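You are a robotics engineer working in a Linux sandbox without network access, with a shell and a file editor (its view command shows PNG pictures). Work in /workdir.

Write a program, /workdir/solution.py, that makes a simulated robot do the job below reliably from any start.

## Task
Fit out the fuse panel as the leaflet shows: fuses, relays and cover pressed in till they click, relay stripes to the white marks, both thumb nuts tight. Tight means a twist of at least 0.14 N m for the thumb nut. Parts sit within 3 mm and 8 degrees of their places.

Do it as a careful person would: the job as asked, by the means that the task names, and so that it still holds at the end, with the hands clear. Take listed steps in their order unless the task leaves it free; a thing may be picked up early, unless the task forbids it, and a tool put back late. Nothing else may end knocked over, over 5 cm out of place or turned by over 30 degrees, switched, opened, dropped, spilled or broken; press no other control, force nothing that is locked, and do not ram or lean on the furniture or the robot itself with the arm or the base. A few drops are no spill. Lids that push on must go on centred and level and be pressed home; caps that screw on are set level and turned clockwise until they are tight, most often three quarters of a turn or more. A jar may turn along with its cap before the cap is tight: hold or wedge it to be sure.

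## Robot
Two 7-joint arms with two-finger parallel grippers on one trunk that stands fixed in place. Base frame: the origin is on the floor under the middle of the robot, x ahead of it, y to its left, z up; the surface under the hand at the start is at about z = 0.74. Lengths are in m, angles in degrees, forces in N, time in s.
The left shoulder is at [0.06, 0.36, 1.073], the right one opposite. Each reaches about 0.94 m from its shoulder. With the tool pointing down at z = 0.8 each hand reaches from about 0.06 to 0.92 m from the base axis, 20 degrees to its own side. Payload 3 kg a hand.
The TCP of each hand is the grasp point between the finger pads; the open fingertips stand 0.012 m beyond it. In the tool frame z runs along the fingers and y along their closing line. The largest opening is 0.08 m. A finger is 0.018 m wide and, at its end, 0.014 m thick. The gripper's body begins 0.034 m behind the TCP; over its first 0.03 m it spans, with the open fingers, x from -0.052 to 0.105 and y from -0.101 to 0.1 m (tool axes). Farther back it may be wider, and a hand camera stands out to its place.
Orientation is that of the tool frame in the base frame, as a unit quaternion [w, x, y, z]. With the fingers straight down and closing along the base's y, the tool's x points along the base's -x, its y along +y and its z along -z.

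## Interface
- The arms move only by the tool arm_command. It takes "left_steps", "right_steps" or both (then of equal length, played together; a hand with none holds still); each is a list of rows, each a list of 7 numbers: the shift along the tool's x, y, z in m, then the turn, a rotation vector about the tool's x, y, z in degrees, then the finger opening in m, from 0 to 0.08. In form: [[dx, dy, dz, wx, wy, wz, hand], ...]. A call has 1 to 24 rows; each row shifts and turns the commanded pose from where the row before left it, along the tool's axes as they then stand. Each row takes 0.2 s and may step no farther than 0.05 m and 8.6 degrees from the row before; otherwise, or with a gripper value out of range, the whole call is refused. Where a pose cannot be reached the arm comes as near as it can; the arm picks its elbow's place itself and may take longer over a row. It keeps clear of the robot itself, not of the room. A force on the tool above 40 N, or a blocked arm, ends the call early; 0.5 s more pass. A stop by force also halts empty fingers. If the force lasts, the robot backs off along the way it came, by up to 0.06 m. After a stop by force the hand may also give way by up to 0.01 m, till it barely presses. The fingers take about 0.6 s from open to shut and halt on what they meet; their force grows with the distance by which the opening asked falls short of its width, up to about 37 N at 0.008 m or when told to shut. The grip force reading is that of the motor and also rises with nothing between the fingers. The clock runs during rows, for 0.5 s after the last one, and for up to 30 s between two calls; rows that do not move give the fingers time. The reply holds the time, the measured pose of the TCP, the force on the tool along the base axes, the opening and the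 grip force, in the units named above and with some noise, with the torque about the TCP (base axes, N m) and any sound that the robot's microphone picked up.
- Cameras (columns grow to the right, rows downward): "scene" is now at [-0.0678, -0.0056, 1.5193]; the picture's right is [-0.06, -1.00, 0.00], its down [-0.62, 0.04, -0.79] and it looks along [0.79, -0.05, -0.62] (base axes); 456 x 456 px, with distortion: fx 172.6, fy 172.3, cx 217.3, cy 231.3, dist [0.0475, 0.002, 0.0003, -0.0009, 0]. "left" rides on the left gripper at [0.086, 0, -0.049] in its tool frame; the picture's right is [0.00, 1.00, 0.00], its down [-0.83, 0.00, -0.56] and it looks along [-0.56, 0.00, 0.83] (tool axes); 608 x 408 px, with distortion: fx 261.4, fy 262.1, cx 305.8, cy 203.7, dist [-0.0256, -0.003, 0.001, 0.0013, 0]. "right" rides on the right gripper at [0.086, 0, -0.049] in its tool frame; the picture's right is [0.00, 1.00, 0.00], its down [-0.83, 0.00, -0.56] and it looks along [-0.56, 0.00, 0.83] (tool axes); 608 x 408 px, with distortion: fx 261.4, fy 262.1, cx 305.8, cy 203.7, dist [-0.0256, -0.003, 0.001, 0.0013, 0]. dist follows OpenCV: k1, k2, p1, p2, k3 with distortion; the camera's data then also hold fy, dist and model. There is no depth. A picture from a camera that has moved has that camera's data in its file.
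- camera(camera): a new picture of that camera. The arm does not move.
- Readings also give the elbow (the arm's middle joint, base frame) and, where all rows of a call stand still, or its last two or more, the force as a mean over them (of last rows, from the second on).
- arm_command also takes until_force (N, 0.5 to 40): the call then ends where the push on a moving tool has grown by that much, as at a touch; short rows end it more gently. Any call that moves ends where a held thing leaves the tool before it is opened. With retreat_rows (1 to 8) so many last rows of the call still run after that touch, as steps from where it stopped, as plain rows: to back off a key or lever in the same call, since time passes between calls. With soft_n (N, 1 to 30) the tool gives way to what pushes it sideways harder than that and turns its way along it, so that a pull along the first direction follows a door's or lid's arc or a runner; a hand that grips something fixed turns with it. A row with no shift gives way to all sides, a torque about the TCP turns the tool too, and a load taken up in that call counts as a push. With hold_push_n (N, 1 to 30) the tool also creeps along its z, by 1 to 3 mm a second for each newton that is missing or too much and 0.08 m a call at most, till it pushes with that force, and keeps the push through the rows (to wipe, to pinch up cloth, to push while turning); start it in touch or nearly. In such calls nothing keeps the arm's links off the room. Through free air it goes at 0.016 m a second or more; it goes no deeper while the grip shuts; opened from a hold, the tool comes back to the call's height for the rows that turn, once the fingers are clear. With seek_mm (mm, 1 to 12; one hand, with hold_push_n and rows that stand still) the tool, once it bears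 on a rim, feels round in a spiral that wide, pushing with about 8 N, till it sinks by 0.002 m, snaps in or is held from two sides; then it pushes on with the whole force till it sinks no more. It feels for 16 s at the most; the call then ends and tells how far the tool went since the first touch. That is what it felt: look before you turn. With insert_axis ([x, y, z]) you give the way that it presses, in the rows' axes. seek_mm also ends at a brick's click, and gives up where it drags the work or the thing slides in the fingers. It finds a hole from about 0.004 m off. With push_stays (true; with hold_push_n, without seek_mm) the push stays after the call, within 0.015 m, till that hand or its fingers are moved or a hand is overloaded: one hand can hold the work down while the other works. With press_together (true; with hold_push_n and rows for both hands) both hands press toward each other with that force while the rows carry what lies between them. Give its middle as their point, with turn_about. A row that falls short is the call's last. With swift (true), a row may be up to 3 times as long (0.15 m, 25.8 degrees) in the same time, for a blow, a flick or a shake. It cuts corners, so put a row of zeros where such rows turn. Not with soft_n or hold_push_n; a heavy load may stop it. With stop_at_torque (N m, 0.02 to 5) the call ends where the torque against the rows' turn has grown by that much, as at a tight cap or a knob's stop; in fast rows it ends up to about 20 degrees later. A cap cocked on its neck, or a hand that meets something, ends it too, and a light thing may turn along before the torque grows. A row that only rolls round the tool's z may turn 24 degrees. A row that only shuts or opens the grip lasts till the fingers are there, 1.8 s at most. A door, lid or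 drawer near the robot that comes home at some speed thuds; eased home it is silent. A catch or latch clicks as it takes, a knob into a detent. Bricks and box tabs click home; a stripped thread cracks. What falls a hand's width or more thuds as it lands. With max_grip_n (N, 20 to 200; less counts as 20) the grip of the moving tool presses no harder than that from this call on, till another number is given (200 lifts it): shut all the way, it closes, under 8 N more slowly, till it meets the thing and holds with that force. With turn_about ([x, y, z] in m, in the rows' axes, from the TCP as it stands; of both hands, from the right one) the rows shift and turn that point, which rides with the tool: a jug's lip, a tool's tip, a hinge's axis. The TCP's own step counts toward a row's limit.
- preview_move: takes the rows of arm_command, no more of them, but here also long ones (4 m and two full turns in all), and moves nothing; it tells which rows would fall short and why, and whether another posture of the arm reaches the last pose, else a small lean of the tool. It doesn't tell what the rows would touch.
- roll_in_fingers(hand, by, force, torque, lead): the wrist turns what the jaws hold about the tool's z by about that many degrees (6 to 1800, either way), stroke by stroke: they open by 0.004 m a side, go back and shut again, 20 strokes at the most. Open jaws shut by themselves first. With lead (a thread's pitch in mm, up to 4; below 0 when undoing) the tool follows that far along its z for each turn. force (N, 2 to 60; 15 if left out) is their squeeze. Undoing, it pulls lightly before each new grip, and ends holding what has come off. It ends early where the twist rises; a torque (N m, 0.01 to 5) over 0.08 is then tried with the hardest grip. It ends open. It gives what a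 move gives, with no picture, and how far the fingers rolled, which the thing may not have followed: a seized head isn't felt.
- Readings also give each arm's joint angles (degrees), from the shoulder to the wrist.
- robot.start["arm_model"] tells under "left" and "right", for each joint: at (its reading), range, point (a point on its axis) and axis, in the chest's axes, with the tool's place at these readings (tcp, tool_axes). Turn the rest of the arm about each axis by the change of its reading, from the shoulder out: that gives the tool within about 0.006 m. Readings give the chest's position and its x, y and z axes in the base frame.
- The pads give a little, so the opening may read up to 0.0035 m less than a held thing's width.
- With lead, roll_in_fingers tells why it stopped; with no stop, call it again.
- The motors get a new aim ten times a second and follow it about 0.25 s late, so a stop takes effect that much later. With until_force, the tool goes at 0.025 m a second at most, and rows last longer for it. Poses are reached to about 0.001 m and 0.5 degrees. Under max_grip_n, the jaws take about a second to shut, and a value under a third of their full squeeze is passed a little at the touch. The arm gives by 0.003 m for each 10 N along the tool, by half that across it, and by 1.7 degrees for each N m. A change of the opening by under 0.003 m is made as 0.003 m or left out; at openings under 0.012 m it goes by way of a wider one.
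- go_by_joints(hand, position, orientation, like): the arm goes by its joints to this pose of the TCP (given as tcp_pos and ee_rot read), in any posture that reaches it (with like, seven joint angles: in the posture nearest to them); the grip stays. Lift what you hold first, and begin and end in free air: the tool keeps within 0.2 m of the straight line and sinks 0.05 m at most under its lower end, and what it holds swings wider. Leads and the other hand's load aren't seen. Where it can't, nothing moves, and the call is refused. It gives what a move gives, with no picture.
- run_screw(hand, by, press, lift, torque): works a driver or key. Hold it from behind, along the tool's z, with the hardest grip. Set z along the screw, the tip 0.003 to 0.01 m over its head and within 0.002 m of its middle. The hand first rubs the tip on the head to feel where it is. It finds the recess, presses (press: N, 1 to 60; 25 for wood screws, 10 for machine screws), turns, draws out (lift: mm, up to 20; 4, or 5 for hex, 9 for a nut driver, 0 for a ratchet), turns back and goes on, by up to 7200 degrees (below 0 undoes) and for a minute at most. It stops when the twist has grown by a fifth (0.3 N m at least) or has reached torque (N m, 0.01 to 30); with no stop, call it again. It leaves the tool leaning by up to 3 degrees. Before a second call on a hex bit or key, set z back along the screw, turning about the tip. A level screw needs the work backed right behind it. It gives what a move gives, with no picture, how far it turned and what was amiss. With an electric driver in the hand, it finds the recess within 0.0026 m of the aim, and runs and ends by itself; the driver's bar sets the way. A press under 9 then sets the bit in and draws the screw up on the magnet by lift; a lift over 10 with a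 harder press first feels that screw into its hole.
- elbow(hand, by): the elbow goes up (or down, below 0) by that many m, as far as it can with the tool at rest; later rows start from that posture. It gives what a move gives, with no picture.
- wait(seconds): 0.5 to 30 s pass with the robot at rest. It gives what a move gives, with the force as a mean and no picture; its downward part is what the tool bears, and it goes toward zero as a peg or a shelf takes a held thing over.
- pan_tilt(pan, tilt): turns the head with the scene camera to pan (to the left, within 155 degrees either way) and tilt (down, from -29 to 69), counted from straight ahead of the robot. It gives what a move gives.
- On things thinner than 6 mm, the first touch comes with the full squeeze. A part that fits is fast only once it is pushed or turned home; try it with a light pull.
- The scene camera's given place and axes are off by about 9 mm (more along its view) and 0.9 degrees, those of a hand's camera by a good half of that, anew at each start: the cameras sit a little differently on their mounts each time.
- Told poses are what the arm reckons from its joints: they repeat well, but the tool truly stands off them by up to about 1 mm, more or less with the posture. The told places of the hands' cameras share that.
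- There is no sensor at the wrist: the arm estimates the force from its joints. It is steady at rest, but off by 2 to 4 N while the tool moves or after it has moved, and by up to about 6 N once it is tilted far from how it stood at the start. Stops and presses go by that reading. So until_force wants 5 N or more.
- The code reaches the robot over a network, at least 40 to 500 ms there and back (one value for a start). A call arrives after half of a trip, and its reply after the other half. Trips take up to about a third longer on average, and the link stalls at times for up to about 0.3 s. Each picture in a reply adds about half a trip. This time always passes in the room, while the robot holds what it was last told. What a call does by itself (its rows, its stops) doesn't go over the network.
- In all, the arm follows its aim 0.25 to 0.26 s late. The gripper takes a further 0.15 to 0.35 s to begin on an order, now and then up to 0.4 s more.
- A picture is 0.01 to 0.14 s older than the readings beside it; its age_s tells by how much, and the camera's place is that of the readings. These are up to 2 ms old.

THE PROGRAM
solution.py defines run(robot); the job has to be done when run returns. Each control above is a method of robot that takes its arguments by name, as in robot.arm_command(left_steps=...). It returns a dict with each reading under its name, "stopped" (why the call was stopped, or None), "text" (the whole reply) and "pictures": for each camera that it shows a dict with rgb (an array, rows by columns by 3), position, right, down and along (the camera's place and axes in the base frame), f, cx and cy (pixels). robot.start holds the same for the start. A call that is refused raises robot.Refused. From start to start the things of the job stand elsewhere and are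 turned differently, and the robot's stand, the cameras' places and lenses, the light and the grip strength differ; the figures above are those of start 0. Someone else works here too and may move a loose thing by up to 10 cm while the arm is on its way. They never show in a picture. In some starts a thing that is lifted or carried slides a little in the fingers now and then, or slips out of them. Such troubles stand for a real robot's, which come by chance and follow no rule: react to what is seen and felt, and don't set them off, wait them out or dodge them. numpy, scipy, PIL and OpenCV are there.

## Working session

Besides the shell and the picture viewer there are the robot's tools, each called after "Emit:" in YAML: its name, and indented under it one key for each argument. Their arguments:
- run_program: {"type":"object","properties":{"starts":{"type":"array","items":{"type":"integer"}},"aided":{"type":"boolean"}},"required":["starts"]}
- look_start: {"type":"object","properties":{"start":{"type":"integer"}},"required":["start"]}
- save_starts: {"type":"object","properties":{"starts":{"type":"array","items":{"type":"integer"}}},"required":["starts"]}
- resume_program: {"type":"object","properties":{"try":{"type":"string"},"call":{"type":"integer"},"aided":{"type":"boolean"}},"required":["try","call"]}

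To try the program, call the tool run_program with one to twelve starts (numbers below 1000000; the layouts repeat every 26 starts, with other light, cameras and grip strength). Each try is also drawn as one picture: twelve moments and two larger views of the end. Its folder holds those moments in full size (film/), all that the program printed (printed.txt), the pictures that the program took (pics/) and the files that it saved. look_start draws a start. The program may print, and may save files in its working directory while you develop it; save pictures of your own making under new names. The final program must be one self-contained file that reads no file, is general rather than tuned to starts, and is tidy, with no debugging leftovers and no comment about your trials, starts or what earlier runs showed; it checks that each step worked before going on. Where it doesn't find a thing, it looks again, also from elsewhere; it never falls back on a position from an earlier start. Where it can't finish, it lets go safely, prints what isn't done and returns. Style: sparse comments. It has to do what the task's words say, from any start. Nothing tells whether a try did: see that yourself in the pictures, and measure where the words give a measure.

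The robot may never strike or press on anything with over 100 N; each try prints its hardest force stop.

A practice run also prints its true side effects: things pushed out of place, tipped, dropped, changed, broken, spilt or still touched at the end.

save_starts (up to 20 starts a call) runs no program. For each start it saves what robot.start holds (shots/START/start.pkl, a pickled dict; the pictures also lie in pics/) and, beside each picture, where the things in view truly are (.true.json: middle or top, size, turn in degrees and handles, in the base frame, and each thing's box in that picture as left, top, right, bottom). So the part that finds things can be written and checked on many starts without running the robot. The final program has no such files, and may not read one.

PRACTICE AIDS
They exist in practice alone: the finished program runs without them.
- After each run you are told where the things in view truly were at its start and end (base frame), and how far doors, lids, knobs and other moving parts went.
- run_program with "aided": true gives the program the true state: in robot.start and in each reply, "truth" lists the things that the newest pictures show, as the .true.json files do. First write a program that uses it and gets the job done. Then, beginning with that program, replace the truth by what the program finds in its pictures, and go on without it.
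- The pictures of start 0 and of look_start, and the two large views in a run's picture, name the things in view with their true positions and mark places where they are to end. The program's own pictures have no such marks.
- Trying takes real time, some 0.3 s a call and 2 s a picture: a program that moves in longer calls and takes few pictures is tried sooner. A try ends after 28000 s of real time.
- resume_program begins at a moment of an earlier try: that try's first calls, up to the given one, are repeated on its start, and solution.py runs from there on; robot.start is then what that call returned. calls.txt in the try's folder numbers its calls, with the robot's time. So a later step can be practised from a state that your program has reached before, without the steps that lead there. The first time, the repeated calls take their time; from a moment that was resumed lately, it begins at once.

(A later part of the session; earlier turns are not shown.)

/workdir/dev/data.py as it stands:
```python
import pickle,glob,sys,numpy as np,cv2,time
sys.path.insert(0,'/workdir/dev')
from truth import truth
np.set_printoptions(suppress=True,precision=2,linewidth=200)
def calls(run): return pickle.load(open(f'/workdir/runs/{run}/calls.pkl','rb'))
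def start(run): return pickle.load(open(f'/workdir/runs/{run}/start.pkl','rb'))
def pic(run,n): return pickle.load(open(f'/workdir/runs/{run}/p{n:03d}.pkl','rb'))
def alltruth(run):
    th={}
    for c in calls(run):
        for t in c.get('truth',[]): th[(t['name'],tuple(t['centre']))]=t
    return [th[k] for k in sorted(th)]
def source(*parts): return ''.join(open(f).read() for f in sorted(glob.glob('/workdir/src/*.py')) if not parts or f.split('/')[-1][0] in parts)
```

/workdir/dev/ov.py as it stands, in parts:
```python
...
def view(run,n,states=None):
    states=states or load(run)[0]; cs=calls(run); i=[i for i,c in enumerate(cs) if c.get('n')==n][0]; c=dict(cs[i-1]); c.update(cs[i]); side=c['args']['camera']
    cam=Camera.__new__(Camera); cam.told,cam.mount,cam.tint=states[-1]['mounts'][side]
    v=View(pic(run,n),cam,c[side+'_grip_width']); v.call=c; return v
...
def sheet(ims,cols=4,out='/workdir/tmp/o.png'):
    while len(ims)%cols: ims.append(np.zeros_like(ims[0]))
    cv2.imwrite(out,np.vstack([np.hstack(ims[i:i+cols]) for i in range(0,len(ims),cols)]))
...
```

```bash
cd /workdir; cat src/a_head.py src/b_arm.py; cat src/c_shapes.py
```

```text
"""Fit out the fuse panel: four relays, eight fuses, the main link with its thumb nuts, the cover.

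The hand cameras are calibrated on the panel's lettering, and known shapes are matched to their
pictures to find every part. A relay or fuse is picked up as it lies and passed to the other hand,
which takes it by the head and presses it in.
"""
import collections
import contextlib
import copy
import functools
import itertools

import cv2
import numpy as np
from scipy.optimize import least_squares
from scipy.spatial.transform import Rotation

MM = 0.001
X, Y, Z = np.eye(3)


class Setback(Exception):
    """A step did not work out."""


# ---------------------------------------------------------------- poses (4 x 4, also in stacks)

def frame(axes=np.eye(3), origin=(0, 0, 0)):
    axes, origin = np.asarray(axes, float), np.asarray(origin, float)
    pose = np.zeros(np.broadcast_shapes(axes.shape[:-2], origin.shape[:-1]) + (4, 4))
    pose[..., :3, :3], pose[..., :3, 3], pose[..., 3, 3] = axes, origin, 1
    return pose


def shift(offset):
    return frame(origin=offset)


def spin(vector):
    vector = np.asarray(vector, float)
    return frame(Rotation.from_rotvec(vector.reshape(-1, 3)).as_matrix().reshape(vector.shape + (3,)))


def turn(axis, degrees):
    return spin(np.radians(degrees)[..., None] * axis)


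def inverse(pose):
    axes = np.swapaxes(pose[..., :3, :3], -1, -2)
    return frame(axes, -(axes @ pose[..., :3, 3:])[..., 0])


def carry(pose, points):
    points = np.asarray(points, float)
    moved = points @ np.swapaxes(pose[..., :3, :3], -1, -2)
    return moved + (pose[..., :3, 3] if points.ndim == 1 else pose[..., None, :3, 3])


def spot(pose):
    return pose[..., :3, 3]


def rotation_vector(pose):
    return Rotation.from_matrix(pose[..., :3, :3]).as_rotvec()


def heading(vector):
    return np.degrees(np.arctan2(vector[..., 1], vector[..., 0]))


def length(vector):
    return np.linalg.norm(vector, axis=-1)


def unit(vector):
    return vector / np.maximum(length(vector), 1e-9)[..., None]


def degrees_from(cosine):
    return np.degrees(np.arccos(np.clip(cosine, -1, 1)))


def apart(a, b):
    """Distance and angle between two poses."""
    cosine = ((a[..., :3, :3] * b[..., :3, :3]).sum((-1, -2)) - 1) / 2
    return length(spot(a) - spot(b)), degrees_from(cosine)


def downward(yaw=0.0, pitch=0.0):
    """Tool pointing down, its camera facing along yaw; pitch lowers the camera's side."""
    return turn(Z, yaw) @ turn(Y, 180 - np.asarray(pitch))


def grid(*ranges):
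    return np.stack(np.meshgrid(*ranges, indexing='ij'), -1).reshape(-1, len(ranges)).astype(float)


def span(half, step):
    return np.arange(-(half // step), half // step + 1) * step


# ---------------------------------------------------------------- arms

SOUNDS = {'snap': 'click', 'click': 'click', 'pop': 'pop'}


class Chain:
    """Joint model of one arm."""

    EASY = np.radians([10, 30, 0, 110, 0, 50, -45])
    STRAIN = np.array([0.3, 0, 1.0, 0, 0.25, 0, 0.02])

    def __init__(self, start, side):
        model = start['arm_model'][side]
        chest = frame(np.transpose(start['chest axes']), start['chest position'])
        self.zero = np.radians(model['at'])
        self.low, self.high = np.radians(np.array(model['range']) + [8, -8]).T
        self.low[3] = np.radians(40)
        self.axes = unit(np.array(model['axis'])) @ chest[:3, :3].T
        self.points = carry(chest, model['point'])
        self.tool = chest @ spin(rotation_vector(frame(np.transpose(model['tool_axes']))))
        self.tool[:3, 3] = carry(chest, model['tcp'])
        self.skew = np.cross(np.eye(3), self.axes[:, None])
        self.sign, self.refused = np.sign(self.points[1, 1]), []

    def forward(self, q):
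        rotation, origin = np.eye(3), np.zeros((len(q), 3))
        axes, points = np.empty((2, len(q), 7, 3))
        angle = (q - self.zero)[..., None, None]
        steps = np.eye(3) + np.sin(angle) * self.skew + (1 - np.cos(angle)) * (self.skew @ self.skew)
        for i, point in enumerate(self.points):
            axes[:, i], points[:, i] = rotation @ self.axes[i], rotation @ point + origin
            rotation = rotation @ steps[:, i]
            origin = points[:, i] - rotation @ point
        return frame(rotation, origin) @ self.tool, axes, points

    def descend(self, goals, q, rounds=40):
        for i in range(rounds):
            tool, axes, points = self.forward(q)
            miss = np.hstack([3 * (spot(goals) - spot(tool)), rotation_vector(goals @ inverse(tool))])
            slope = np.concatenate([3 * np.cross(axes, spot(tool)[:, None] - points), axes], -1)
            ease = self.STRAIN * (self.EASY - q)
            ease += 3 * (np.maximum(self.low + 0.45 - q, 0) - np.maximum(q - self.high + 0.45, 0))
            ease *= 0.3 * (i < rounds - 8)
            normal = np.swapaxes(slope, 1, 2) @ slope + 0.002 * np.eye(6)
            rest = miss[..., None] - np.swapaxes(slope, 1, 2) @ ease[..., None]
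            step = ease + (slope @ np.linalg.solve(normal, rest))[..., 0]
            q = np.clip(q + step / np.maximum(1, np.abs(step).max(1, keepdims=True) / 0.4), self.low, self.high)
        distance, angle = apart(goals, self.forward(q)[0])
        cramp = np.maximum(0.45 - np.minimum(q - self.low, self.high - q), 0)
        strain = (self.STRAIN * (q - self.EASY) ** 2 + 3 * cramp ** 2).sum(1)
        return q, np.where((distance < MM) & (angle < 0.5), strain, np.inf)

    def solve(self, goals):
        """The easiest posture for each goal and its strain, infinite where out of reach."""
        goals = goals.reshape(-1, 4, 4)
        seeds = np.tile(self.EASY, (len(goals), 2, 1))
        seeds[..., 6] = np.radians([-130, 40])
        q, strain = self.descend(np.repeat(goals, 2, 0), seeds.reshape(-1, 7))
        best = 2 * np.arange(len(goals)) + strain.reshape(-1, 2).argmin(1)
        across = np.maximum(-self.sign * spot(goals)[:, 1] - 0.3 * spot(goals)[:, 0], 0)
        strain = np.where(across < 0.1, strain[best] + (across / 0.06) ** 2, np.inf)
        for pose in self.refused:
            distance, angle = apart(goals, pose)
            strain[(distance < 0.03) & (angle < 35)] = np.inf
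        return q[best], strain


class Arm:
    def __init__(self, robot, side, state, sounds):
        self.robot, self.side, self.state, self.sounds = robot, side, state, sounds
        self.sign = 1 if side == 'left' else -1
        self.chain = Chain(robot.start, side)
        self.camera = Camera(robot.start['pictures'][side], self.pose)
        self.opening = min(self.width, 0.08)
        self.load = None

    @property
    def pose(self):
        w, x, y, z = self.state[self.side + '_ee_rot']
        return frame(Rotation.from_quat([x, y, z, w]).as_matrix(), self.state[self.side + '_tcp_pos'])

    @property
    def height(self):
        return self.state[self.side + '_tcp_pos'][2]

    @property
    def joints(self):
        return np.radians(self.state[self.side + '_joint angles'])

    @property
    def width(self):
        return self.state[self.side + '_grip_width']

    def free_roll(self, joints):
        """How many degrees the wrist can roll back and on, about the tool's z, from that posture."""
        tool, axes, _ = self.chain.forward(joints[None])
        room = np.degrees([joints[6] - self.chain.low[6], self.chain.high[6] - joints[6]]) - 15
        return room if axes[0, 6] @ tool[0, :3, 2] > 0 else room[::-1]

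    def note(self, reply):
        """Take in the readings and sounds; why the call stopped early, if it did."""
        self.state.update(reply)
        heard = reply['text'].partition('heard')[2]
        self.sounds.update(sound for word, sound in SOUNDS.items() if word in heard)
        return reply['stopped']

    def play(self, steps, **options):
        """Run steps in the tool's axes (m, degrees); returns why they stopped early, if they did."""
        rows = [[*map(float, step), float(self.opening)] for step in steps]
        for i in range(0, len(rows), 24):
            if stopped := self.note(self.robot.arm_command(**{self.side + '_steps': rows[i:i + 24]}, **options)):
                return stopped

    def move(self, goal, step=0.03, rest=0, **options):
        """Straight to the goal; returns why it stopped early, if it did."""
        way = inverse(self.pose) @ goal
        twist = rotation_vector(way)
        count = int(max(1, np.ceil(length(spot(way)) / step), np.ceil(np.degrees(length(twist)) / 8)))
        steps = [[*spin(twist * i / count)[:3, :3].T @ spot(way) / count, *np.degrees(twist) / count]
                 for i in range(count)]
        return self.play(steps + [np.zeros(6)] * rest, **options)

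    def rise(self, height, **options):
        return self.move(shift(height * Z) @ self.pose, **options)

    def roll(self, degrees, step, **options):
        count = int(np.ceil(abs(degrees) / step))
        return self.play([[0, 0, 0, 0, 0, degrees / count]] * count, **options)

    def settle(self, goal, **options):
        """Down to the goal in two moves; the second makes up for what the first has missed."""
        halfway = shift(max(self.height - spot(goal)[2], 0) / 2 * Z) @ goal
        return self.move(halfway, step=0.012, **options) or self.move(goal, step=0.006, **options)

    def swing(self, goal, posture):
        x, y, z, w = Rotation.from_matrix(goal[:3, :3]).as_quat().tolist()
        try:
            return not self.note(self.robot.go_by_joints(
                hand=self.side, position=spot(goal).tolist(), orientation=[w, x, y, z],
                like=np.degrees(posture).tolist()))
        except self.robot.Refused:
            return False

    def grip(self, opening, **options):
        self.opening = min(opening, 0.08)
        self.play([np.zeros(6)], **options)

    def holds(self):
        return self.load is not None and abs(self.width + MM - self.load.width) < 4 * MM

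    def look(self):
        self.play([np.zeros(6)])
        return View(self.robot.camera(camera=self.side)['pictures'][self.side], self.camera, self.width)

# ---------------------------------------------------------------- shapes

class Boxes:
    """A set of oriented boxes."""

    def __init__(self, poses=(), halves=()):
        self.poses, self.halves = np.reshape(poses, (-1, 4, 4)), np.reshape(halves, (-1, 1, 3))
        self.back = inverse(self.poses)

    def __add__(self, other):
        return Boxes(np.vstack([self.poses, other.poses]), np.vstack([self.halves, other.halves]))

    def at(self, pose):
        return Boxes(pose @ self.poses, self.halves)

    def near(self, point, radius):
        keep = self.distances(point)[:, 0] < radius
        return Boxes(self.poses[keep], self.halves[keep])

    @staticmethod
    def outside(points, half):
        x, y, z = np.moveaxis(np.abs(points) - half, -1, 0)
        beyond = np.sqrt(np.maximum(x, 0) ** 2 + np.maximum(y, 0) ** 2 + np.maximum(z, 0) ** 2)
        return beyond + np.minimum(np.maximum(np.maximum(x, y), z), 0)

    def distances(self, points):
        return self.outside(carry(self.back, np.reshape(points, (-1, 3))), self.halves)

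    def gaps(self, poses, cloud, limit=0.05):
        """For each pose of a cloud of points, its least distance to the boxes, up to the limit."""
        gaps, middle = np.full(len(poses), limit), cloud.mean(0)
        nearby = self.distances(carry(poses, middle)) < length(cloud - middle).max() + limit
        for back, half, near in zip(self.back, self.halves, nearby):
            gaps[near] = np.minimum(gaps[near], self.outside(carry(back @ poses[near], cloud), half).min(1))
        return gaps

    def clearance(self, points):
        return self.distances(points).min(0, initial=1.0).reshape(np.shape(points)[:-1])

    def hide(self, points, eyes):
        """For each box, which of the points it hides from the eyes."""
        origin = carry(self.back, points)
        ray = carry(self.back, np.reshape(eyes, (-1, 3))) - origin + 1e-12
        first, second = (-self.halves - origin) / ray, (self.halves - origin) / ray
        enter, leave = np.minimum(first, second).max(-1), np.maximum(first, second).min(-1)
        return (enter < leave) & (leave > 0) & (enter < 1)

    def corners(self):
        return carry(self.poses, grid(*[[-1, 1]] * 3) * self.halves)

    def skin(self, pitch):
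        """Points along the boxes' edges and over their far faces."""
        clouds = []
        for pose, half in zip(self.poses, self.halves[:, 0]):
            points = grid(*[np.linspace(-1, 1, int(np.ceil(2 * h / pitch)) + 1) for h in half])
            clouds.append(carry(pose, points[((np.abs(points) == 1).sum(1) > 1) | (points[:, 2] == 1)] * half))
        return np.vstack(clouds)


class Piece:
    """A box or upright cylinder, in mm, with rounded edges and the paint that it shows."""

    def __init__(self, xs, ys, zs, paint=None, radius=0.0, sides=4):
        low, high = np.sort([xs, ys, zs]).T * MM
        self.centre, self.half = (low + high) / 2, (high - low) / 2
        self.paint, self.radius, self.sides = paint, radius * MM, sides

    def edges(self, pitch):
        """Rows of point, normal of one face, normal of the other face, length stood for."""
        half = self.half - self.radius
        angle = (np.arange(self.sides) + 0.5) * 2 * np.pi / self.sides
        ring = np.c_[np.cos(angle), np.sin(angle), 0 * angle] * half / np.cos(np.pi / self.sides)
        normals = unit(np.cross(np.roll(ring, -1, 0) - ring, Z))
        rows = []
        for i, corner in enumerate(ring):
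            lines = [(corner - half * Z, corner + half * Z, normals[i], normals[i - 1])]
            lines += [(corner + half * up, ring[(i + 1) % self.sides] + half * up, normals[i], up) for up in (Z, -Z)]
            for a, b, one, other in lines:
                count = int(np.ceil(length(b - a) / pitch)) if length(b - a) > 1.2 * MM else 0
                rows += [[*self.centre + a + (b - a) * (k + 0.5) / count, *one, *other, length(b - a) / count]
                         for k in range(count)]
        return np.array(rows)

    def faces(self):
        """Rows of point, normal, area stood for."""
        rows = []
        for axis, side in itertools.product(range(3), (1, -1)):
            normal, across = side * np.eye(3)[axis], np.delete(np.eye(3) * self.half, axis, 0)
            area = 4 * length(across).prod()
            if self.paint and length(across).min() > MM and (self.sides == 4 or axis == 2):
                spots = grid(*[[-0.6, 0, 0.6] if length(a) > 6 * MM else [-0.4, 0.4] for a in across]) @ across
                rows += [[*self.centre + normal * self.half + p, *normal, area / len(spots)] for p in spots]
        return np.reshape(rows, (-1, 7))


class Shape:
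    """Pieces that make a thing; the first is its body."""

    def __init__(self, *pieces, pitch=4.0):
        self.pieces = pieces
        self.boxes = boxes_of(pieces)
        edges = [p.edges(pitch * MM) for p in pieces]
        self.owner = np.repeat(np.arange(len(pieces)), [len(e) for e in edges])
        self.points, self.one, self.other, size = np.split(np.vstack(edges), [3, 6, 9], 1)
        self.size, self.radius = size[:, 0], np.array([p.radius for p in pieces])[self.owner]
        self.corners = self.boxes.corners().reshape(-1, 3)
        faces = [p.faces() for p in pieces]
        self.face_owner = np.repeat(np.arange(len(pieces)), [len(f) for f in faces])
        self.face_points, self.face_normals, self.areas = np.split(np.vstack(faces), [3, 6], 1)
        self.paints = np.array([p.paint or '' for p in pieces])

    def surface(self, poses, eye):
        """Visible face samples of all poses: pose index, sample index, point, area as seen."""
        eyes = carry(inverse(poses), eye)
        facing = (unit(eyes[:, None] - self.face_points) * self.face_normals).sum(-1)
        k, f = np.nonzero(facing > 0.15)
        shown = ~self.boxes.hide(self.face_points[f] + 0.02 * MM * self.face_normals[f], eyes[k]).any(0)
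        k, f = k[shown], f[shown]
        return k, f, carry(poses, self.face_points)[k, f], self.areas[f, 0] * facing[k, f]

    def outline(self, poses, eye):
        """Visible contour samples of all poses: pose index, sample index, point, outward normal."""
        eyes = carry(inverse(poses), eye)
        rays = eyes[:, None] - self.points
        k, e = np.nonzero((rays * self.one).sum(-1) * (rays * self.other).sum(-1) < 0)
        normal = unit(np.cross(np.cross(self.one[e], self.other[e]), rays[k, e]))
        normal *= np.sign((normal * (self.one + self.other)[e]).sum(-1, keepdims=True))
        point = self.points[e] + self.radius[e, None] * normal
        hidden = self.boxes.hide(point + 0.3 * MM * (normal + unit(rays[k, e])), eyes[k])
        hidden[self.owner[e], np.arange(len(e))] = False
        k, e, point, normal = (a[~hidden.any(0)] for a in (k, e, point, normal))
        axes = poses[k, :3, :3]
        return k, e, (axes @ point[..., None])[..., 0] + spot(poses)[k], (axes @ normal[..., None])[..., 0]


def about(centre, size):
    return centre - size / 2, centre + size / 2


def pads(opening):
    """The finger pads, by their outer, lower and far edges; the inner ones are grooved."""
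    inner = opening / MM / 2
    shape = Shape(*[Piece((-8.75, 8.75), (s * inner, s * (inner + 9.3)), (-5.4, 9.6), 'black') for s in (1, -1)],
                  pitch=1.5)
    x, y, z = np.abs(shape.points.T) / MM - [[0], [inner], [0]]
    shape.size *= (x > 8.7) & ((y > 2) & (y < 8) | (y > 9.2) & (z < 7))
    return shape


def boxes_of(pieces):
    return Boxes([shift(p.centre) for p in pieces], [p.half for p in pieces])


def finger_boxes(opening, layers=((9, 0, 14, -5.5, 10), (9.5, 8, 19, -12, -5.5), (10, 12, 25, -19, -12),
                                  (11, 3, 27, -34, -19))):
    return boxes_of([Piece((-x, x), side * (opening / MM / 2 + np.array([a, b])), (top, bottom))
                     for side in (1, -1) for x, a, b, top, bottom in layers])


def cable(width, course):
    """Boxes along a course of x, y and height, in mm."""
    starts, ends = np.array(course[:-1]) * MM, np.array(course[1:]) * MM
    poses = shift((starts + ends) / 2 * [1, 1, 0]) @ turn(Z, heading(ends - starts))
    return Boxes(poses, np.c_[length(ends - starts) / 2, np.full(len(ends), width * MM / 2), (starts + ends)[:, 2] / 2])


def finger_tips(opening):
    return finger_boxes(opening, [(9, 0, 14, 11.9, 12)])


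HAND = boxes_of([Piece((-32, 32), (-101, 101), (-105, -34)), Piece((-52, -32), (-12, 12), (-66, -34)),
                 Piece((32, 105), (-25, 25), (-80, -34))])
WRIST = boxes_of([Piece((-55, 55), (-55, 55), (-280, -105))])

# The panel's frame: on the table under the middle of the fuse block, x away from the robot.
PLATE_TOP = 18
FUSE_SLOTS = [(0, 77 - 22 * i) for i in range(8)]
RELAY_SOCKETS = [(77.2, 77.7 - 50 * i) for i in range(4)]
STUDS = [(8.8, -142.2), (60.8, -142.2)]
PANEL = Shape(
    Piece((-46, 109.5), (-169.5, 109), (0, PLATE_TOP)), Piece((-8, 78), (-156.5, -128), (18, 29), 'red'),
    Piece((-19, 19), (-92, 92), (18, 32)),
    *[Piece(about(x, 30), about(y, 30), (18, 30)) for x, y in RELAY_SOCKETS],
    *[Piece(about(x, 6), about(y, 6), (29, 40)) for x, y in STUDS],
    *[Piece(about(x, 21), ys, (0, 5)) for x in (-22, 84) for ys in ((109, 126), (-187, -169))],
    Piece((139, 168), (93, 132), (0, 16)))
PANEL_MARKS = [PANEL.pieces[1], Piece((-24, 19), (-92, 92), (18, 32), 'black'),
               Piece((57, 92), (-87, 93), (18, 30), 'black')]
LOOM = (cable(11, [(153.5, 93, 10), (154, 0, 9), (152, -45, 8), (143, -90, 8)])
        + cable(7, [(145, -90, 8), (135, -123, 10), (124, -139, 12), (110, -143, 12)])
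        + cable(6, [(139, -85, 8), (128, -103, 11), (110, -111, 12)])
        + cable(34, [(110, 15, 11), (132, 13, 11)]) + cable(22, [(132, 11, 8), (148, -6, 8)]))
# Lettering on the plate: centre of its ink, half height and half width of a window around it.
LABELS = np.array(
    [(-34.8, y, 8, 11) for y in (76.75, 54.85, 32.55, 10.75, -10.95, -33.45, -55.2, -77.45)]
    + [(52.75, 77.9, 7, 20), (52.45, 27.8, 7, 20), (52.45, -22.45, 7, 17), (52.45, -73.0, 7, 20),
       (-24.6, -141.75, 6, 23.5)]) * MM
LABEL_SPOTS = np.c_[LABELS[:, :2], np.full(len(LABELS), PLATE_TOP * MM)]


# Parts have their origin in the body's middle and z pointing the way they go in.
def fuse_shape(colour):
    shape = Shape(Piece((-4, 4), (-14, 14), (-11, 11), colour, 1.4),
                  Piece((-4.5, 4.5), (-14.5, 14.5), (-11, -8), colour, 0.9),
                  *[Piece((-0.5, 0.5), about(y, 8), (11, 22.8)) for y in (8.4, -8.4)])
    shape.size *= np.choose(shape.owner, [1, 0.5 * (shape.points[:, 2] < -9.2 * MM), 2, 2])
    shape.areas[shape.face_owner == 1] *= 0.3
    return shape


def relay_shape(colour):
    blades = [Piece(about(x, 1), about(y, 6.3), (12, 24), 'blade') for x, y in ((6.7, 0), (-6.7, 6.4), (-6.7, -6.4))]
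    return Shape(Piece((-13, 13), (-13, 13), (-12.1, 12.1), colour, 1.2), *blades,
                 Piece((6.5, 11), (-11, 11), (-12.45, -12.4), 'white'))


def hole(x, diameter, z, paint=None):
    return Piece(about(x, diameter), about(0, diameter), about(z, 0.1), paint, sides=8)


NUT = Shape(Piece((-10.2, 10.2), (-10.2, 10.2), (-4.5, 4.5), 'brass', 0.6, 20),
            Piece((-7, 7), (-7, 7), (4.5, 8.5), sides=12), hole(0, 6.6, -4.55, 'black'), hole(0, 6.6, 8.55, 'black'))
NUT.areas[NUT.face_owner > 1] *= 2
LINK = Shape(Piece((-38, 38), (-10, 10), (-1.4, 1.4), 'copper'), hole(26, 7.5, -1.45), hole(-26, 7.5, -1.45))
COVER = Shape(Piece((-96.5, 96.5), (-22.5, 22.5), (-20, 20), 'glass'), pitch=8)
FUSE_RACK = Shape(Piece((-56, 56), (-82, 82), (0, 4), 'wood'),
                  *[Piece(about(x, 39), (-79, 79), (4, 18)) for x in (32, -32)], pitch=12)
RELAY_RACK = Shape(Piece((-56, 56), (-55, 55), (0, 4), 'wood'),
                   *[Piece(about(x, 31), about(y, 30), (4, 17)) for x, y in grid([-32, 32], [-30, 30])], pitch=10)
LINK_REST = Shape(Piece((-50, 50), (-16, 16), (0, 4), 'wood'), Piece((-47, 47), (-7, 7), (4, 14)), pitch=8)

SLOPE = turn(Y, 31)
LEAFLET = boxes_of([Piece((-2, 30), (-211, 211), (0, 315))]).at(SLOPE) + boxes_of(
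    [Piece((x, 198), (-211, 211), (0, z)) for x, z in ((0, 8), (60, 100), (120, 200))])
```

```bash
cd /workdir; cat dev/dry.py; cat dev/log.py; cat dev/hooks.py; cat dev/drop.py; cat dev/tr.sh; cat dev/th.py; cat dev/ov.py; cat dev/sc.py
```

```text
"""dry.py runs...: survey stock vs truth, and planner scores offline"""
from acc import *
class R:
    def __init__(s,run): s.start=start(run)
def bench_of(run,i=0):
    d=load(run)[0][i]; b=Bench(d['panel'],d['panel'][2,3]); b.stands=Boxes(*d['stands']); b.rest=Boxes(b.stands.poses[-2:],b.stands.halves[-2:]); b.leaflet=Boxes(*d['leaflet'])
    b.loose=[Part(KINDS[n],P,m) for n,P,m in d['loose']]; b.fitted=[Part(KINDS[n],P) for n,P in d.get('fitted',[])]
    r=R(run); st=dict(r.start); arms=[Arm(r,h,st,set()) for h in('left','right')]
    for a in arms: a.camera.told,a.camera.mount,a.camera.tint=d['mounts'][a.side]
    return b,Planner(b,arms),arms
if __name__=='__main__':
  for run in sys.argv[1:]:
    b,pl,arms=bench_of(run); T=truth(int(run.split('start')[1])%26); row=[]; used=set()
    for p in b.loose:
        c=[t for t in T if t['name']==p.kind.name]; m=middle(p.kind,p.pose); tt=min(c,key=lambda t:length(t['centre']-m)); d=length(tt['centre']-m)*1e3
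        if d<15: used.add(id(tt))
        seat=[s for s in SEATS if s.kind is p.kind][0]; g=pl.grasp(p,seat); on=g is not None and pl.can_finish(g.arm,g.load,seat)
        if d>3 or p.merit<.7 or not on or g.score<1.5: row.append(f"{p.kind.name} {np.round(m[:2]*100).astype(int)} m{p.merit:.2f} d{d:.1f} "+(f"s{g.score:.1f}{'' if on else ' lay'}" if g else 'NOGRASP'))
    row+=[f"MISSED {t['name']} {t['centre']}" for t in T if id(t) not in used]
    print(run,len(b.loose),' | '.join(row),flush=True)


# ---- development logging (never part of the final program)
import pickle as _pickle, time as _time, traceback as _tb
class _Logged:
    def __init__(s, robot):
        s._r = robot; s.start = robot.start; s.Refused = robot.Refused; s.calls = []; s.n = 0; s.t = 0
        s.f = open('trace.txt', 'w'); s.t0 = _time.time()
        _pickle.dump(robot.start, open('start.pkl', 'wb'))
    def note(s, *a):
        print(f'[{len(s.calls)}]', *a, file=s.f, flush=True)
    def __getattr__(s, name):
        def call(**k):
            try:
                r = getattr(s._r, name)(**k)
            except s.Refused as e:
                s.note('REFUSED', name, str(e)[:300]); raise
            rec = {a: b for a, b in r.items() if a != 'pictures'}
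            rec['call'] = name; rec['args'] = k
            if name == 'camera':
                p = dict(r['pictures'][k['camera']]); p.pop('rgb'); rec['picture'] = p; rec['n'] = s.n
                _pickle.dump(r['pictures'][k['camera']], open(f'p{s.n:03d}.pkl', 'wb'))
                s.calls.append(rec); s.note('  picture', s.n, k['camera']); s.n += 1
            else:
                h = k.get('hand') or ('left' if 'left_steps' in k else 'right')
                txt = ' | '.join(l for l in r['text'].split('\n') if not l.startswith(('left_', 'right_', 'chest', 'head', 'time_s', 'left joints', 'right joints', 'stops so far')))
                rows = k.get(h + '_steps', [])
                opt = {a: b for a, b in k.items() if not a.endswith('_steps') and a not in ('hand', 'position', 'orientation', 'like')}
                s.calls.append(rec)
                s.note(' ', name[:6], h[0], len(rows), rows[-1][6] if rows else '', opt or '', 't', r.get('time_s'), r.get(h + '_tcp_pos'), 'F', r.get(h + '_force'), 'Mz', r.get(h + '_moment', [0] * 3)[2], 'w', r.get(h + '_grip_width'),
                       'q', [round(v) for v in r.get(h + '_joint angles', [])], ('like ' + str([round(v) for v in k['like']])) if 'like' in k else '', txt.replace('the commanded pose now lies on the row','').replace('the force on the tool changed by as much as was asked','FORCE')[:200])
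            return r
        return call
_run = run
def run(robot):
    global _LOG
    _LOG = _Logged(robot)
    try:
        _hooks(_LOG) if '_hooks' in globals() else None
        _run(_LOG)
        _LOG.finish() if '_hooks' in globals() else None
    except Exception:
        _LOG.note(_tb.format_exc()); print(_tb.format_exc()[-900:]); _LOG.dump() if '_hooks' in globals() else None
    finally:
        _LOG.note('real', round(_time.time() - _LOG.t0), 'cpu', round(_time.process_time()))
        _pickle.dump(_LOG.calls, open('calls.pkl', 'wb')); _LOG.f.close()

def _hooks(log):
    import functools, sys
    g = globals(); log.views = []; log.events = []
    def fmt(v):
        if isinstance(v, Part):
            p = v.pose; return f"<{v.kind.name} m{v.merit:.2f} {np.round(spot(p)*1e3,1).tolist()} z{np.round(p[:3,2],2).tolist()} x{np.round(p[:3,0],2).tolist()} w{v.width*1e3:.1f}>"
        if isinstance(v, Grasp): return f"G(s{v.score:.1f} {v.arm.side} {fmt(v.tool)} open{v.opening*1e3:.0f} {fmt(v.load)})"
        if isinstance(v, Arm): return v.side
        if isinstance(v, (Seat, Kind)): return v.name
        if isinstance(v, np.ndarray) and v.shape == (4, 4): return f"T({np.round(spot(v)*1e3,1).tolist()} yaw{heading(-v[:3,0]):.0f} tilt{degrees_from(-v[2,2]):.0f})"
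        if isinstance(v, np.ndarray) and v.size == 3: return str(np.round(v*1e3,2).tolist())
        if isinstance(v, (float, np.floating)): return f'{v:.4f}'
        if isinstance(v, (bool, np.bool_, int, str, type(None))): return str(v)
        return ''
    def wrap(owner, name, enter=False):
        f = owner[name] if isinstance(owner, dict) else owner.__dict__[name]
        static = isinstance(f, staticmethod); f = f.__func__ if static else f
        def w(*a, **k):
            args = ' '.join(filter(None, map(fmt, a)))
            if enter: log.note('>>', name, args)
            n = log.n; t = _time.process_time()
            try: r = f(*a, **k)
            except Setback as e:
                if not hasattr(e, 'seen'):
                    e.seen = 1; log.note('!! SETBACK in', name, args, ':', e); log.events.append(f"{log.job.todo[0].name if log.job.todo else ''}@{len(log.calls)} {name}: {e}")
                raise
            if not enter or r is not None: log.note('<<', name, '' if enter else args, '=', fmt(r))
            if name in ('find_held', 'follow') and r is not None: log.views.append((name, a[0].n, a[0].pose, a[0].opening, r.kind.name, a[0].tool @ r.pose if name == 'find_held' else r.pose, r.merit, a[1].pose))
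            if name == 'inspect' and r is not None:
                for v in log.last[-2:]: log.views.append((name, v.n, v.pose, v.opening, r.kind.name, r.pose, r.merit, a[1].pose))
            if name == 'survey' and log.job.surveys == 1: SEATS[:] = [SEATS[i] for i in _SUBSET]; log.job.todo = list(SEATS)
            if name in ('survey', 'fit'): dump()
            if name == 'survey': log.note('   stock', *[fmt(p) + '\n' for p in log.job.bench.loose])
            if name in ('lay_down','drag'): log.events.append(name[:4])
            if name == 'survey' and log.job.surveys > 1: log.events.append('survey')
            return r
        if isinstance(owner, dict): owner[name] = w
        else: setattr(owner, name, staticmethod(w) if static else w)
    def dump():
        j = log.job; b = j.bench
        log.states.append(dict(call=len(log.calls), panel=b.panel, stands=(b.stands.poses, b.stands.halves), leaflet=(b.leaflet.poses, b.leaflet.halves), loose=[(p.kind.name, p.pose, p.merit) for p in b.loose], todo=len(j.todo), fitted=[(p.kind.name, p.pose) for p in b.fitted], mounts={a.side: (a.camera.told, a.camera.mount, a.camera.tint) for a in j.arms}))
        _pickle.dump((log.states, log.views), open('dev.pkl', 'wb'))
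    log.states = []; log.last = []; log.dump = dump
    for n in 'survey inspect drag pick lay_down hand_over press_in lay_link screw_down screw_on recheck stand_over fit put_aside stand_down prod'.split(): wrap(Job, n, True)
    for n in ('find_held', 'follow', 'panel_offset', 'calibrate'): wrap(g, n)
    wrap(Bench, 'identify') if 0 else None
    grasp = Planner.grasp
    def grasp2(s, part, seat=None, failed=None):
        r = grasp(s, part, seat, failed or ())
        if failed is not None: log.note('   grasp', fmt(r))
        return r
    Planner.grasp = grasp2
    look = Arm.look
    def look2(s):
        v = look(s); v.n = log.n - 1; log.last = log.last[-2:] + [v]; return v
    Arm.look = look2
    init = Job.__init__
    def init2(s, robot): log.job = s; init(s, robot)
    Job.__init__ = init2
    def finish():
        j = log.job; dump(); print('EV', '; '.join(e for e in log.events if not ('_dropped' in g and 'slipped' in e and '_in: ' in e))[:700])
        if j.bench.panel is not None:
            a = j.arms[1]
            for d, yaw, pitch in ((0.2, 0, 0), (0.2, 110, -15)):
                j.bring(a, aimed(a, carry(j.bench.panel, [.03, -.03, .04]), d + .03, yaw, pitch)); a.grip(.08); a.look()
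            j.park(a)
    log.finish = finish

_settle = Arm.settle; _dropped = set()
def _settle2(s, goal, **o):
    seat = _LOG.job.todo[0]
    if seat.name in _dropped: return _settle(s, goal, **o)
    _dropped.add(seat.name); mode = (len(_dropped) + int(_LOG.start['left_tcp_pos'][0] * 1e4)) % 3
    if mode: s.move(shift((0.004, 0.006, 0.0)[mode] * Z) @ goal, step=0.006)
    _LOG.note('!! FORCED DROP', mode)
    s.grip(s.load.width + 0.008); s.rise(0.03); s.grip(0)
    return True
Arm.settle = _settle2
# tr.sh run from to [width]
awk -v a=$2 -v b=$3 '{n=substr($1,2)+0} /^\[/ && n>=a && n<=b' /workdir/runs/$1/trace.txt | sed -E 's/ q \[[^]]*\]//; s/like \[[^]]*\]//; s/arm_co/ac/; s/Mz [-0-9.]+ //; s/ t [0-9.]+//; s/(0\.0[0-9]{3})[0-9]+/\1/; s/until_force/uf/; s/ +/ /g' | cut -c1-${4:-170}
"""th.py run name x y from to: truth history of the thing with that name nearest (x,y)"""
from data import *
run,name=sys.argv[1:3]; x,y,a,b=map(float,sys.argv[3:7]); last=None
for i,c in enumerate(calls(run)):
    ts=[t for t in c.get('truth',[]) if t['name']==name and np.hypot(t['centre'][0]-x,t['centre'][1]-y)<.09]
    if a<=i<=b and ts:
        t=min(ts,key=lambda t:np.hypot(t['centre'][0]-x,t['centre'][1]-y)); k=(t['centre'],t.get('tilt'),t.get('turn',t.get('turn_deg')))
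        if k!=last: print(i+1,k); last=k
"""ov.py run n... : overlay fitted contours on logged views"""
from data import *
exec(source())
KINDS={k.name:k for k in [*FUSES.values(),*RELAYS.values(),THUMB_NUT,MAIN_LINK,FUSE_COVER]}
def load(run): return pickle.load(open(f'/workdir/runs/{run}/dev.pkl','rb'))
class Cam: pass
def view(run,n,states=None):
    states=states or load(run)[0]; cs=calls(run); i=[i for i,c in enumerate(cs) if c.get('n')==n][0]; c=dict(cs[i-1]); c.update(cs[i]); side=c['args']['camera']
    cam=Camera.__new__(Camera); cam.told,cam.mount,cam.tint=states[-1]['mounts'][side]
    v=View(pic(run,n),cam,c[side+'_grip_width']); v.call=c; return v
def tile(v,kind,poses,size=330,half=None,text=''):
    c=v.project(spot(poses[0])); half=half or (np.linalg.norm(kind.shape.corners,axis=1).max()+.006)/v.grain(spot(poses[0])); s=size/2/half
    M=np.array([[-s,0,size/2+s*c[0]],[0,-s,size/2+s*c[1]]])
    im=cv2.warpAffine((v.rgb[...,::-1]**.75*255).astype('u1'),M,(size,size),flags=cv2.INTER_CUBIC)
    for P,col in zip(poses,[(0,0,255),(0,255,0),(255,255,0)]):
        k,e,p,nn=kind.shape.outline(P[None],spot(v.pose)); p=p[v.sees(p)]
        for u in v.project(p)@M[:,:2].T+M[:,2]: cv2.circle(im,tuple(np.round(u*16).astype(int)),20,col,-1,cv2.LINE_AA,4)
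    cv2.putText(im,text,(3,14),0,.45,(255,0,255),1); return im
def sheet(ims,cols=4,out='/workdir/tmp/o.png'):
    while len(ims)%cols: ims.append(np.zeros_like(ims[0]))
    cv2.imwrite(out,np.vstack([np.hstack(ims[i:i+cols]) for i in range(0,len(ims),cols)]))
if __name__=='__main__':
    ims=[]; run=sys.argv[1]
    for a in sys.argv[2:]:
        if ':' in a: run,a=a.split(':')
        states,views=load(run)
        for name,n,cp,op,kn,P,m,prior in views:
            if n==int(a):
                v=view(run,n,states); ims.append(tile(v,KINDS[kn],[P],text=f'{n} {name} {m:.2f}'))
    sheet(ims,min(4,len(ims)))
"""sc.py layouts: planner scores on cached benches"""
from srv import *
def one(s):
    b,pl,arms=cached_bench(s); row=[]; t0=time.time()
    for p in b.loose:
        if p.merit<.3: continue
        g=pl.grasp(p); sc=g.score if g else -9
        if sc<0:
            bl=pl.blocker(p); t1=time.time(); sl=pl.slide(p,sc) if sc<-1.5 else None
            row.append(f"{p.kind.name} {np.round(spot(p.pose)*1000).astype(int)} s{sc:.1f}"+(f" B:{bl.kind.name}" if bl else '')+(f" slide{np.round(sl[0]*1e3)} {sl[1].side} z{sl[2][:3,2]} -> {pl.grip_ease.__func__(Planner(bb(b,p),arms),Part(p.kind,shift(sl[0])@p.pose)):.1f} {time.time()-t1:.0f}s" if sl else ''))
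    return f"{s} ({time.time()-t0:.0f}s): "+' | '.join(row)
def bb(b,p):
    c=copy.copy(b); c.loose=[o for o in b.loose if o is not p]; return c
if __name__=='__main__':
    import multiprocessing as mp
    with mp.Pool(2) as p:
        for r in p.imap(one,list(map(int,sys.argv[1:])) or range(26)): print(r,flush=True)
```

```bash
cd /workdir; grep -n -E "grasp|SETBACK|drag" runs/024_start9/trace.txt | tail -40 | cut -c1-260; echo; grep -n -E "grasp|SETBACK|drag" runs/024_start7/trace.txt | tail -32 | cut -c1-260
```

```text
606:[403] !! SETBACK in press_in right orange fuse 3 : it slipped out of the fingers
634:[422]    grasp G(s1.7 left T([626.6, 105.7, 787.6] yaw-59 tilt4) open42 <orange fuse m0.00 [-8.5, 0.0, 9.6] z[1.0, 0.0, 0.0] x[-0.0, -0.0, 1.0] w28.0>)
650:[435] !! SETBACK in pick <orange fuse m1.22 [630.5, 98.0, 778.1] z[-0.52, 0.86, -0.01] x[-0.05, -0.04, -1.0] w0.0> G(s1.7 left T([626.6, 105.7, 787.6] yaw-59 tilt4) open42 <orange fuse m0.00 [-8.5, 0.0, 9.6] z[1.0, 0.0, 0.0] x[-0.0, -0.0, 1.0] w28.0>) : th
663:[443]    grasp G(s3.2 right T([630.0, 98.3, 789.0] yaw121 tilt2) open43 <orange fuse m0.00 [-0.1, 0.0, 11.3] z[-1.0, -0.0, -0.0] x[-0.0, 0.0, 1.0] w28.0>)
695:[466]    grasp G(s3.0 right T([453.0, -60.0, 753.9] yaw-0 tilt0) open42 <orange fuse m0.00 [-8.5, 0.0, 9.5] z[1.0, -0.0, -0.0] x[0.0, 0.0, 1.0] w28.0>)
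753:[507]    grasp G(s3.0 left T([621.3, 539.7, 753.9] yaw-139 tilt0) open42 <yellow fuse m0.00 [-8.5, 0.0, 9.6] z[1.0, 0.0, -0.0] x[0.0, 0.0, 1.0] w28.0>)
796:[538] !! SETBACK in press_in right yellow fuse 4 : it slipped out of the fingers
896:[618]    grasp G(s2.9 left T([435.5, 359.7, 753.9] yaw44 tilt0) open42 <yellow fuse m0.00 [-8.5, 0.0, 9.8] z[1.0, 0.0, -0.0] x[0.0, 0.0, 1.0] w28.0>)
961:[662]    grasp G(s3.0 left T([450.3, 44.2, 753.9] yaw-108 tilt0) open42 <blue fuse m0.00 [-8.5, 0.0, 9.8] z[1.0, -0.0, -0.0] x[0.0, -0.0, 1.0] w28.0>)
1003:[692] !! SETBACK in press_in right blue fuse 5 : it slipped out of the fingers
1031:[711]    grasp G(s2.5 left T([618.6, 47.8, 788.6] yaw-97 tilt4) open42 <blue fuse m0.00 [-10.3, 0.0, 10.8] z[1.0, -0.0, 0.0] x[-0.0, -0.0, 1.0] w28.0>)
1090:[754]    grasp G(s-3.7 left T([881.3, 295.7, 756.9] yaw165 tilt46) open42 <green fuse m0.00 [-5.9, 6.3, 12.0] z[-0.04, -1.0, -0.05] x[-0.71, -0.0, 0.7] w36.0>)
1100:[760]    grasp G(s3.8 left T([769.7, 360.9, 768.1] yaw-89 tilt0) open59 <fuse cover m0.00 [-22.0, 0.0, 8.0] z[0.0, 0.0, 1.0] x[-1.0, -0.0, 0.0] w45.0>)
1136:[787]    grasp G(s-0.2 left T([880.3, 296.5, 757.6] yaw-56 tilt22) open54 <green fuse m0.00 [-3.0, -2.3, 15.6] z[0.64, 0.73, -0.23] x[0.38, -0.04, 0.93] w40.3>)
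1151:[799] !! SETBACK in pick <green fuse m1.12 [883.8, 288.4, 744.3] z[0.21, 0.98, -0.0] x[-0.0, -0.0, -1.0] w0.0> G(s-0.2 left T([880.3, 296.5, 757.6] yaw-56 tilt22) open54 <green fuse m0.00 [-3.0, -2.3, 15.6] z[0.64, 0.73, -0.23] x[0.38, -0.04, 0.93] w40.3>
1170:[813]    grasp G(s-1.6 left T([886.6, 298.1, 757.2] yaw127 tilt44) open61 <green fuse m0.00 [-0.8, 1.3, 16.9] z[-0.52, -0.69, -0.51] x[-0.69, -0.01, 0.72] w46.7>)
1184:[824] !! SETBACK in pick <green fuse m1.22 [892.0, 288.2, 744.4] z[0.13, 0.99, -0.0] x[0.0, -0.0, -1.0] w0.0> G(s-1.6 left T([886.6, 298.1, 757.2] yaw127 tilt44) open61 <green fuse m0.00 [-0.8, 1.3, 16.9] z[-0.52, -0.69, -0.51] x[-0.69, -0.01, 0.72] w46.7
1196:[832] !! SETBACK in inspect <green fuse m0.00 [892.0, 288.2, 744.4] z[0.13, 0.99, -0.0] x[0.0, -0.0, -1.0] w0.0> : it is out of reach
1268:[892]    grasp None
1269:[892] !! SETBACK in fit green fuse 6 : there is no room to grip it
1282:[900]    grasp None
1283:[900] !! SETBACK in fit green fuse 6 : there is no room to grip it
1296:[908]    grasp None
1297:[908] !! SETBACK in fit green fuse 6 : there is no room to grip it
1310:[916]    grasp None
1311:[916] !! SETBACK in fit green fuse 6 : there is no room to grip it
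1324:[924]    grasp None
1325:[924] !! SETBACK in fit green fuse 6 : there is no room to grip it
1338:[932]    grasp None
1339:[932] !! SETBACK in fit green fuse 6 : there is no room to grip it
1352:[940]    grasp None
1353:[940] !! SETBACK in fit green fuse 6 : there is no room to grip it
1366:[948]    grasp None
1367:[948] !! SETBACK in fit green fuse 6 : there is no room to grip it
1380:[956]    grasp None
1381:[956] !! SETBACK in fit green fuse 6 : there is no room to grip it
1394:[964]    grasp None
1395:[964] !! SETBACK in fit green fuse 6 : there is no room to grip it
1408:[972]    grasp None
1409:[972] !! SETBACK in fit green fuse 6 : there is no room to grip it

1312:[916] !! SETBACK in press_in right green fuse 6 : it did not go home
1337:[930]    grasp G(s2.8 left T([774.2, 392.1, 755.5] yaw-49 tilt0) open42 <red fuse m0.00 [-8.5, 0.0, 11.0] z[1.0, -0.0, -0.0] x[0.0, 0.0, 1.0] w28.0>)
1380:[961] !! SETBACK in press_in right red fuse 7 : it slipped out of the fingers
1410:[982]    grasp G(s2.7 left T([626.5, -43.4, 790.8] yaw-91 tilt2) open42 <red fuse m0.00 [-8.4, 0.0, 11.6] z[1.0, -0.0, -0.0] x[0.0, 0.0, 1.0] w28.0>)
1466:[1022]    grasp G(s1.7 right T([788.3, -23.7, 761.0] yaw-157 tilt13) open49 <yellow fuse m0.00 [3.5, 2.7, 13.3] z[-0.92, 0.07, -0.38] x[-0.38, 0.03, 0.93] w34.7>)
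1483:[1034] !! SETBACK in lay_down right : it slipped out of the fingers
1502:[1048]    grasp None
1503:[1048] >> drag <yellow fuse m1.25 [764.7, -2.8, 748.7] z[-0.91, -0.33, -0.25] x[0.28, -0.03, -0.96] w0.0> [-3.88, 14.49, 0.0] left T([760.9, -12.8, 767.7] yaw165 tilt15)
1523:[1063]    grasp None
1524:[1063] !! SETBACK in fit yellow fuse 8 : there is no room to grip it
1536:[1070]    grasp None
1537:[1070] >> drag <yellow fuse m1.23 [764.7, -2.5, 748.6] z[-0.91, -0.31, -0.29] x[0.3, -0.0, -0.95] w0.0> [14.49, -3.88, 0.0] right T([760.8, 7.6, 767.5] yaw-165 tilt15)
1557:[1085]    grasp None
1558:[1085] !! SETBACK in fit yellow fuse 8 : there is no room to grip it
1570:[1092]    grasp None
1571:[1092] !! SETBACK in fit yellow fuse 8 : there is no room to grip it
1583:[1099]    grasp None
1584:[1099] !! SETBACK in fit yellow fuse 8 : there is no room to grip it
1596:[1106]    grasp None
1597:[1106] !! SETBACK in fit yellow fuse 8 : there is no room to grip it
1609:[1113]    grasp None
1610:[1113] !! SETBACK in fit yellow fuse 8 : there is no room to grip it
1622:[1120]    grasp None
1623:[1120] !! SETBACK in fit yellow fuse 8 : there is no room to grip it
1635:[1127]    grasp None
1636:[1127] !! SETBACK in fit yellow fuse 8 : there is no room to grip it
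1648:[1134]    grasp None
1649:[1134] !! SETBACK in fit yellow fuse 8 : there is no room to grip it
1661:[1141]    grasp None
1662:[1141] !! SETBACK in fit yellow fuse 8 : there is no room to grip it
1674:[1148]    grasp None
1675:[1148] !! SETBACK in fit yellow fuse 8 : there is no room to grip it
```

```bash
cd /workdir; ls runs/024_start7 | grep -v "^p[0-9]" ; ls runs/024_start7/film; tail -5 runs/024_start7/trace.txt | cut -c1-200; grep -n "picture" runs/024_start7/trace.txt | tail -5; grep -n "picture" runs/024_start9/trace.txt | tail -5
```

```text
calls.pkl
calls.txt
dev.pkl
film
film.png
pics
printed.txt
solution.py
start.pkl
trace.txt
00_0s.png
01_56s.png
02_138s.png
03_220s.png
04_342s.png
05_531s.png
06_734s.png
07_958s.png
08_1183s.png
09_1465s.png
10_1802s.png
11_2167s.png
[1155]   arm_co r 1 0.08  t 2162.5 [0.6666, -0.0189, 0.9291] F [-0.9, 0.0, 0.3] Mz 0.15 w 0.0794 q [30, 36, 4, 87, -19, 62, -67]  
[1156]   arm_co r 1 0.08  t 2163.4 [0.6666, -0.0189, 0.9291] F [-0.9, 0.0, 0.3] Mz 0.17 w 0.0794 q [30, 36, 4, 87, -19, 62, -67]  
[1157]   picture 187 right
[1158]   go_by_ r 0   t 2166.5 [0.4193, -0.4202, 1.0198] F [1.0, 0.9, 1.6] Mz 0.08 w 0.0794 q [-5, -29, -5, 156, -3, 53, -8] like [-5, -29, -4, 155, -2, 53, -7] 
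[1158] real 2312 cpu 359
1659:[1141]   picture 183 left
1669:[1145]   picture 184 left
1672:[1148]   picture 185 left
1682:[1153]   picture 186 right
1686:[1157]   picture 187 right
1392:[964]   picture 170 left
1404:[970]   picture 171 left
1406:[972]   picture 172 left
1417:[978]   picture 173 right
1421:[982]   picture 174 right
```

```bash
cd /workdir/dev; cat > /tmp/v.py <<'E'
from ov import *
ims=[]
for run,ns in (('024_start7',(184,185)),('024_start9',(171,172))):
    for n in ns:
        v=view(run,n); ims.append((v.rgb[::-1,::-1,::-1]**.75*255).astype('u1'))
sheet(ims,2)
E
cp /tmp/v.py v_.py; ./py v_.py
```

```text
(no output)
```

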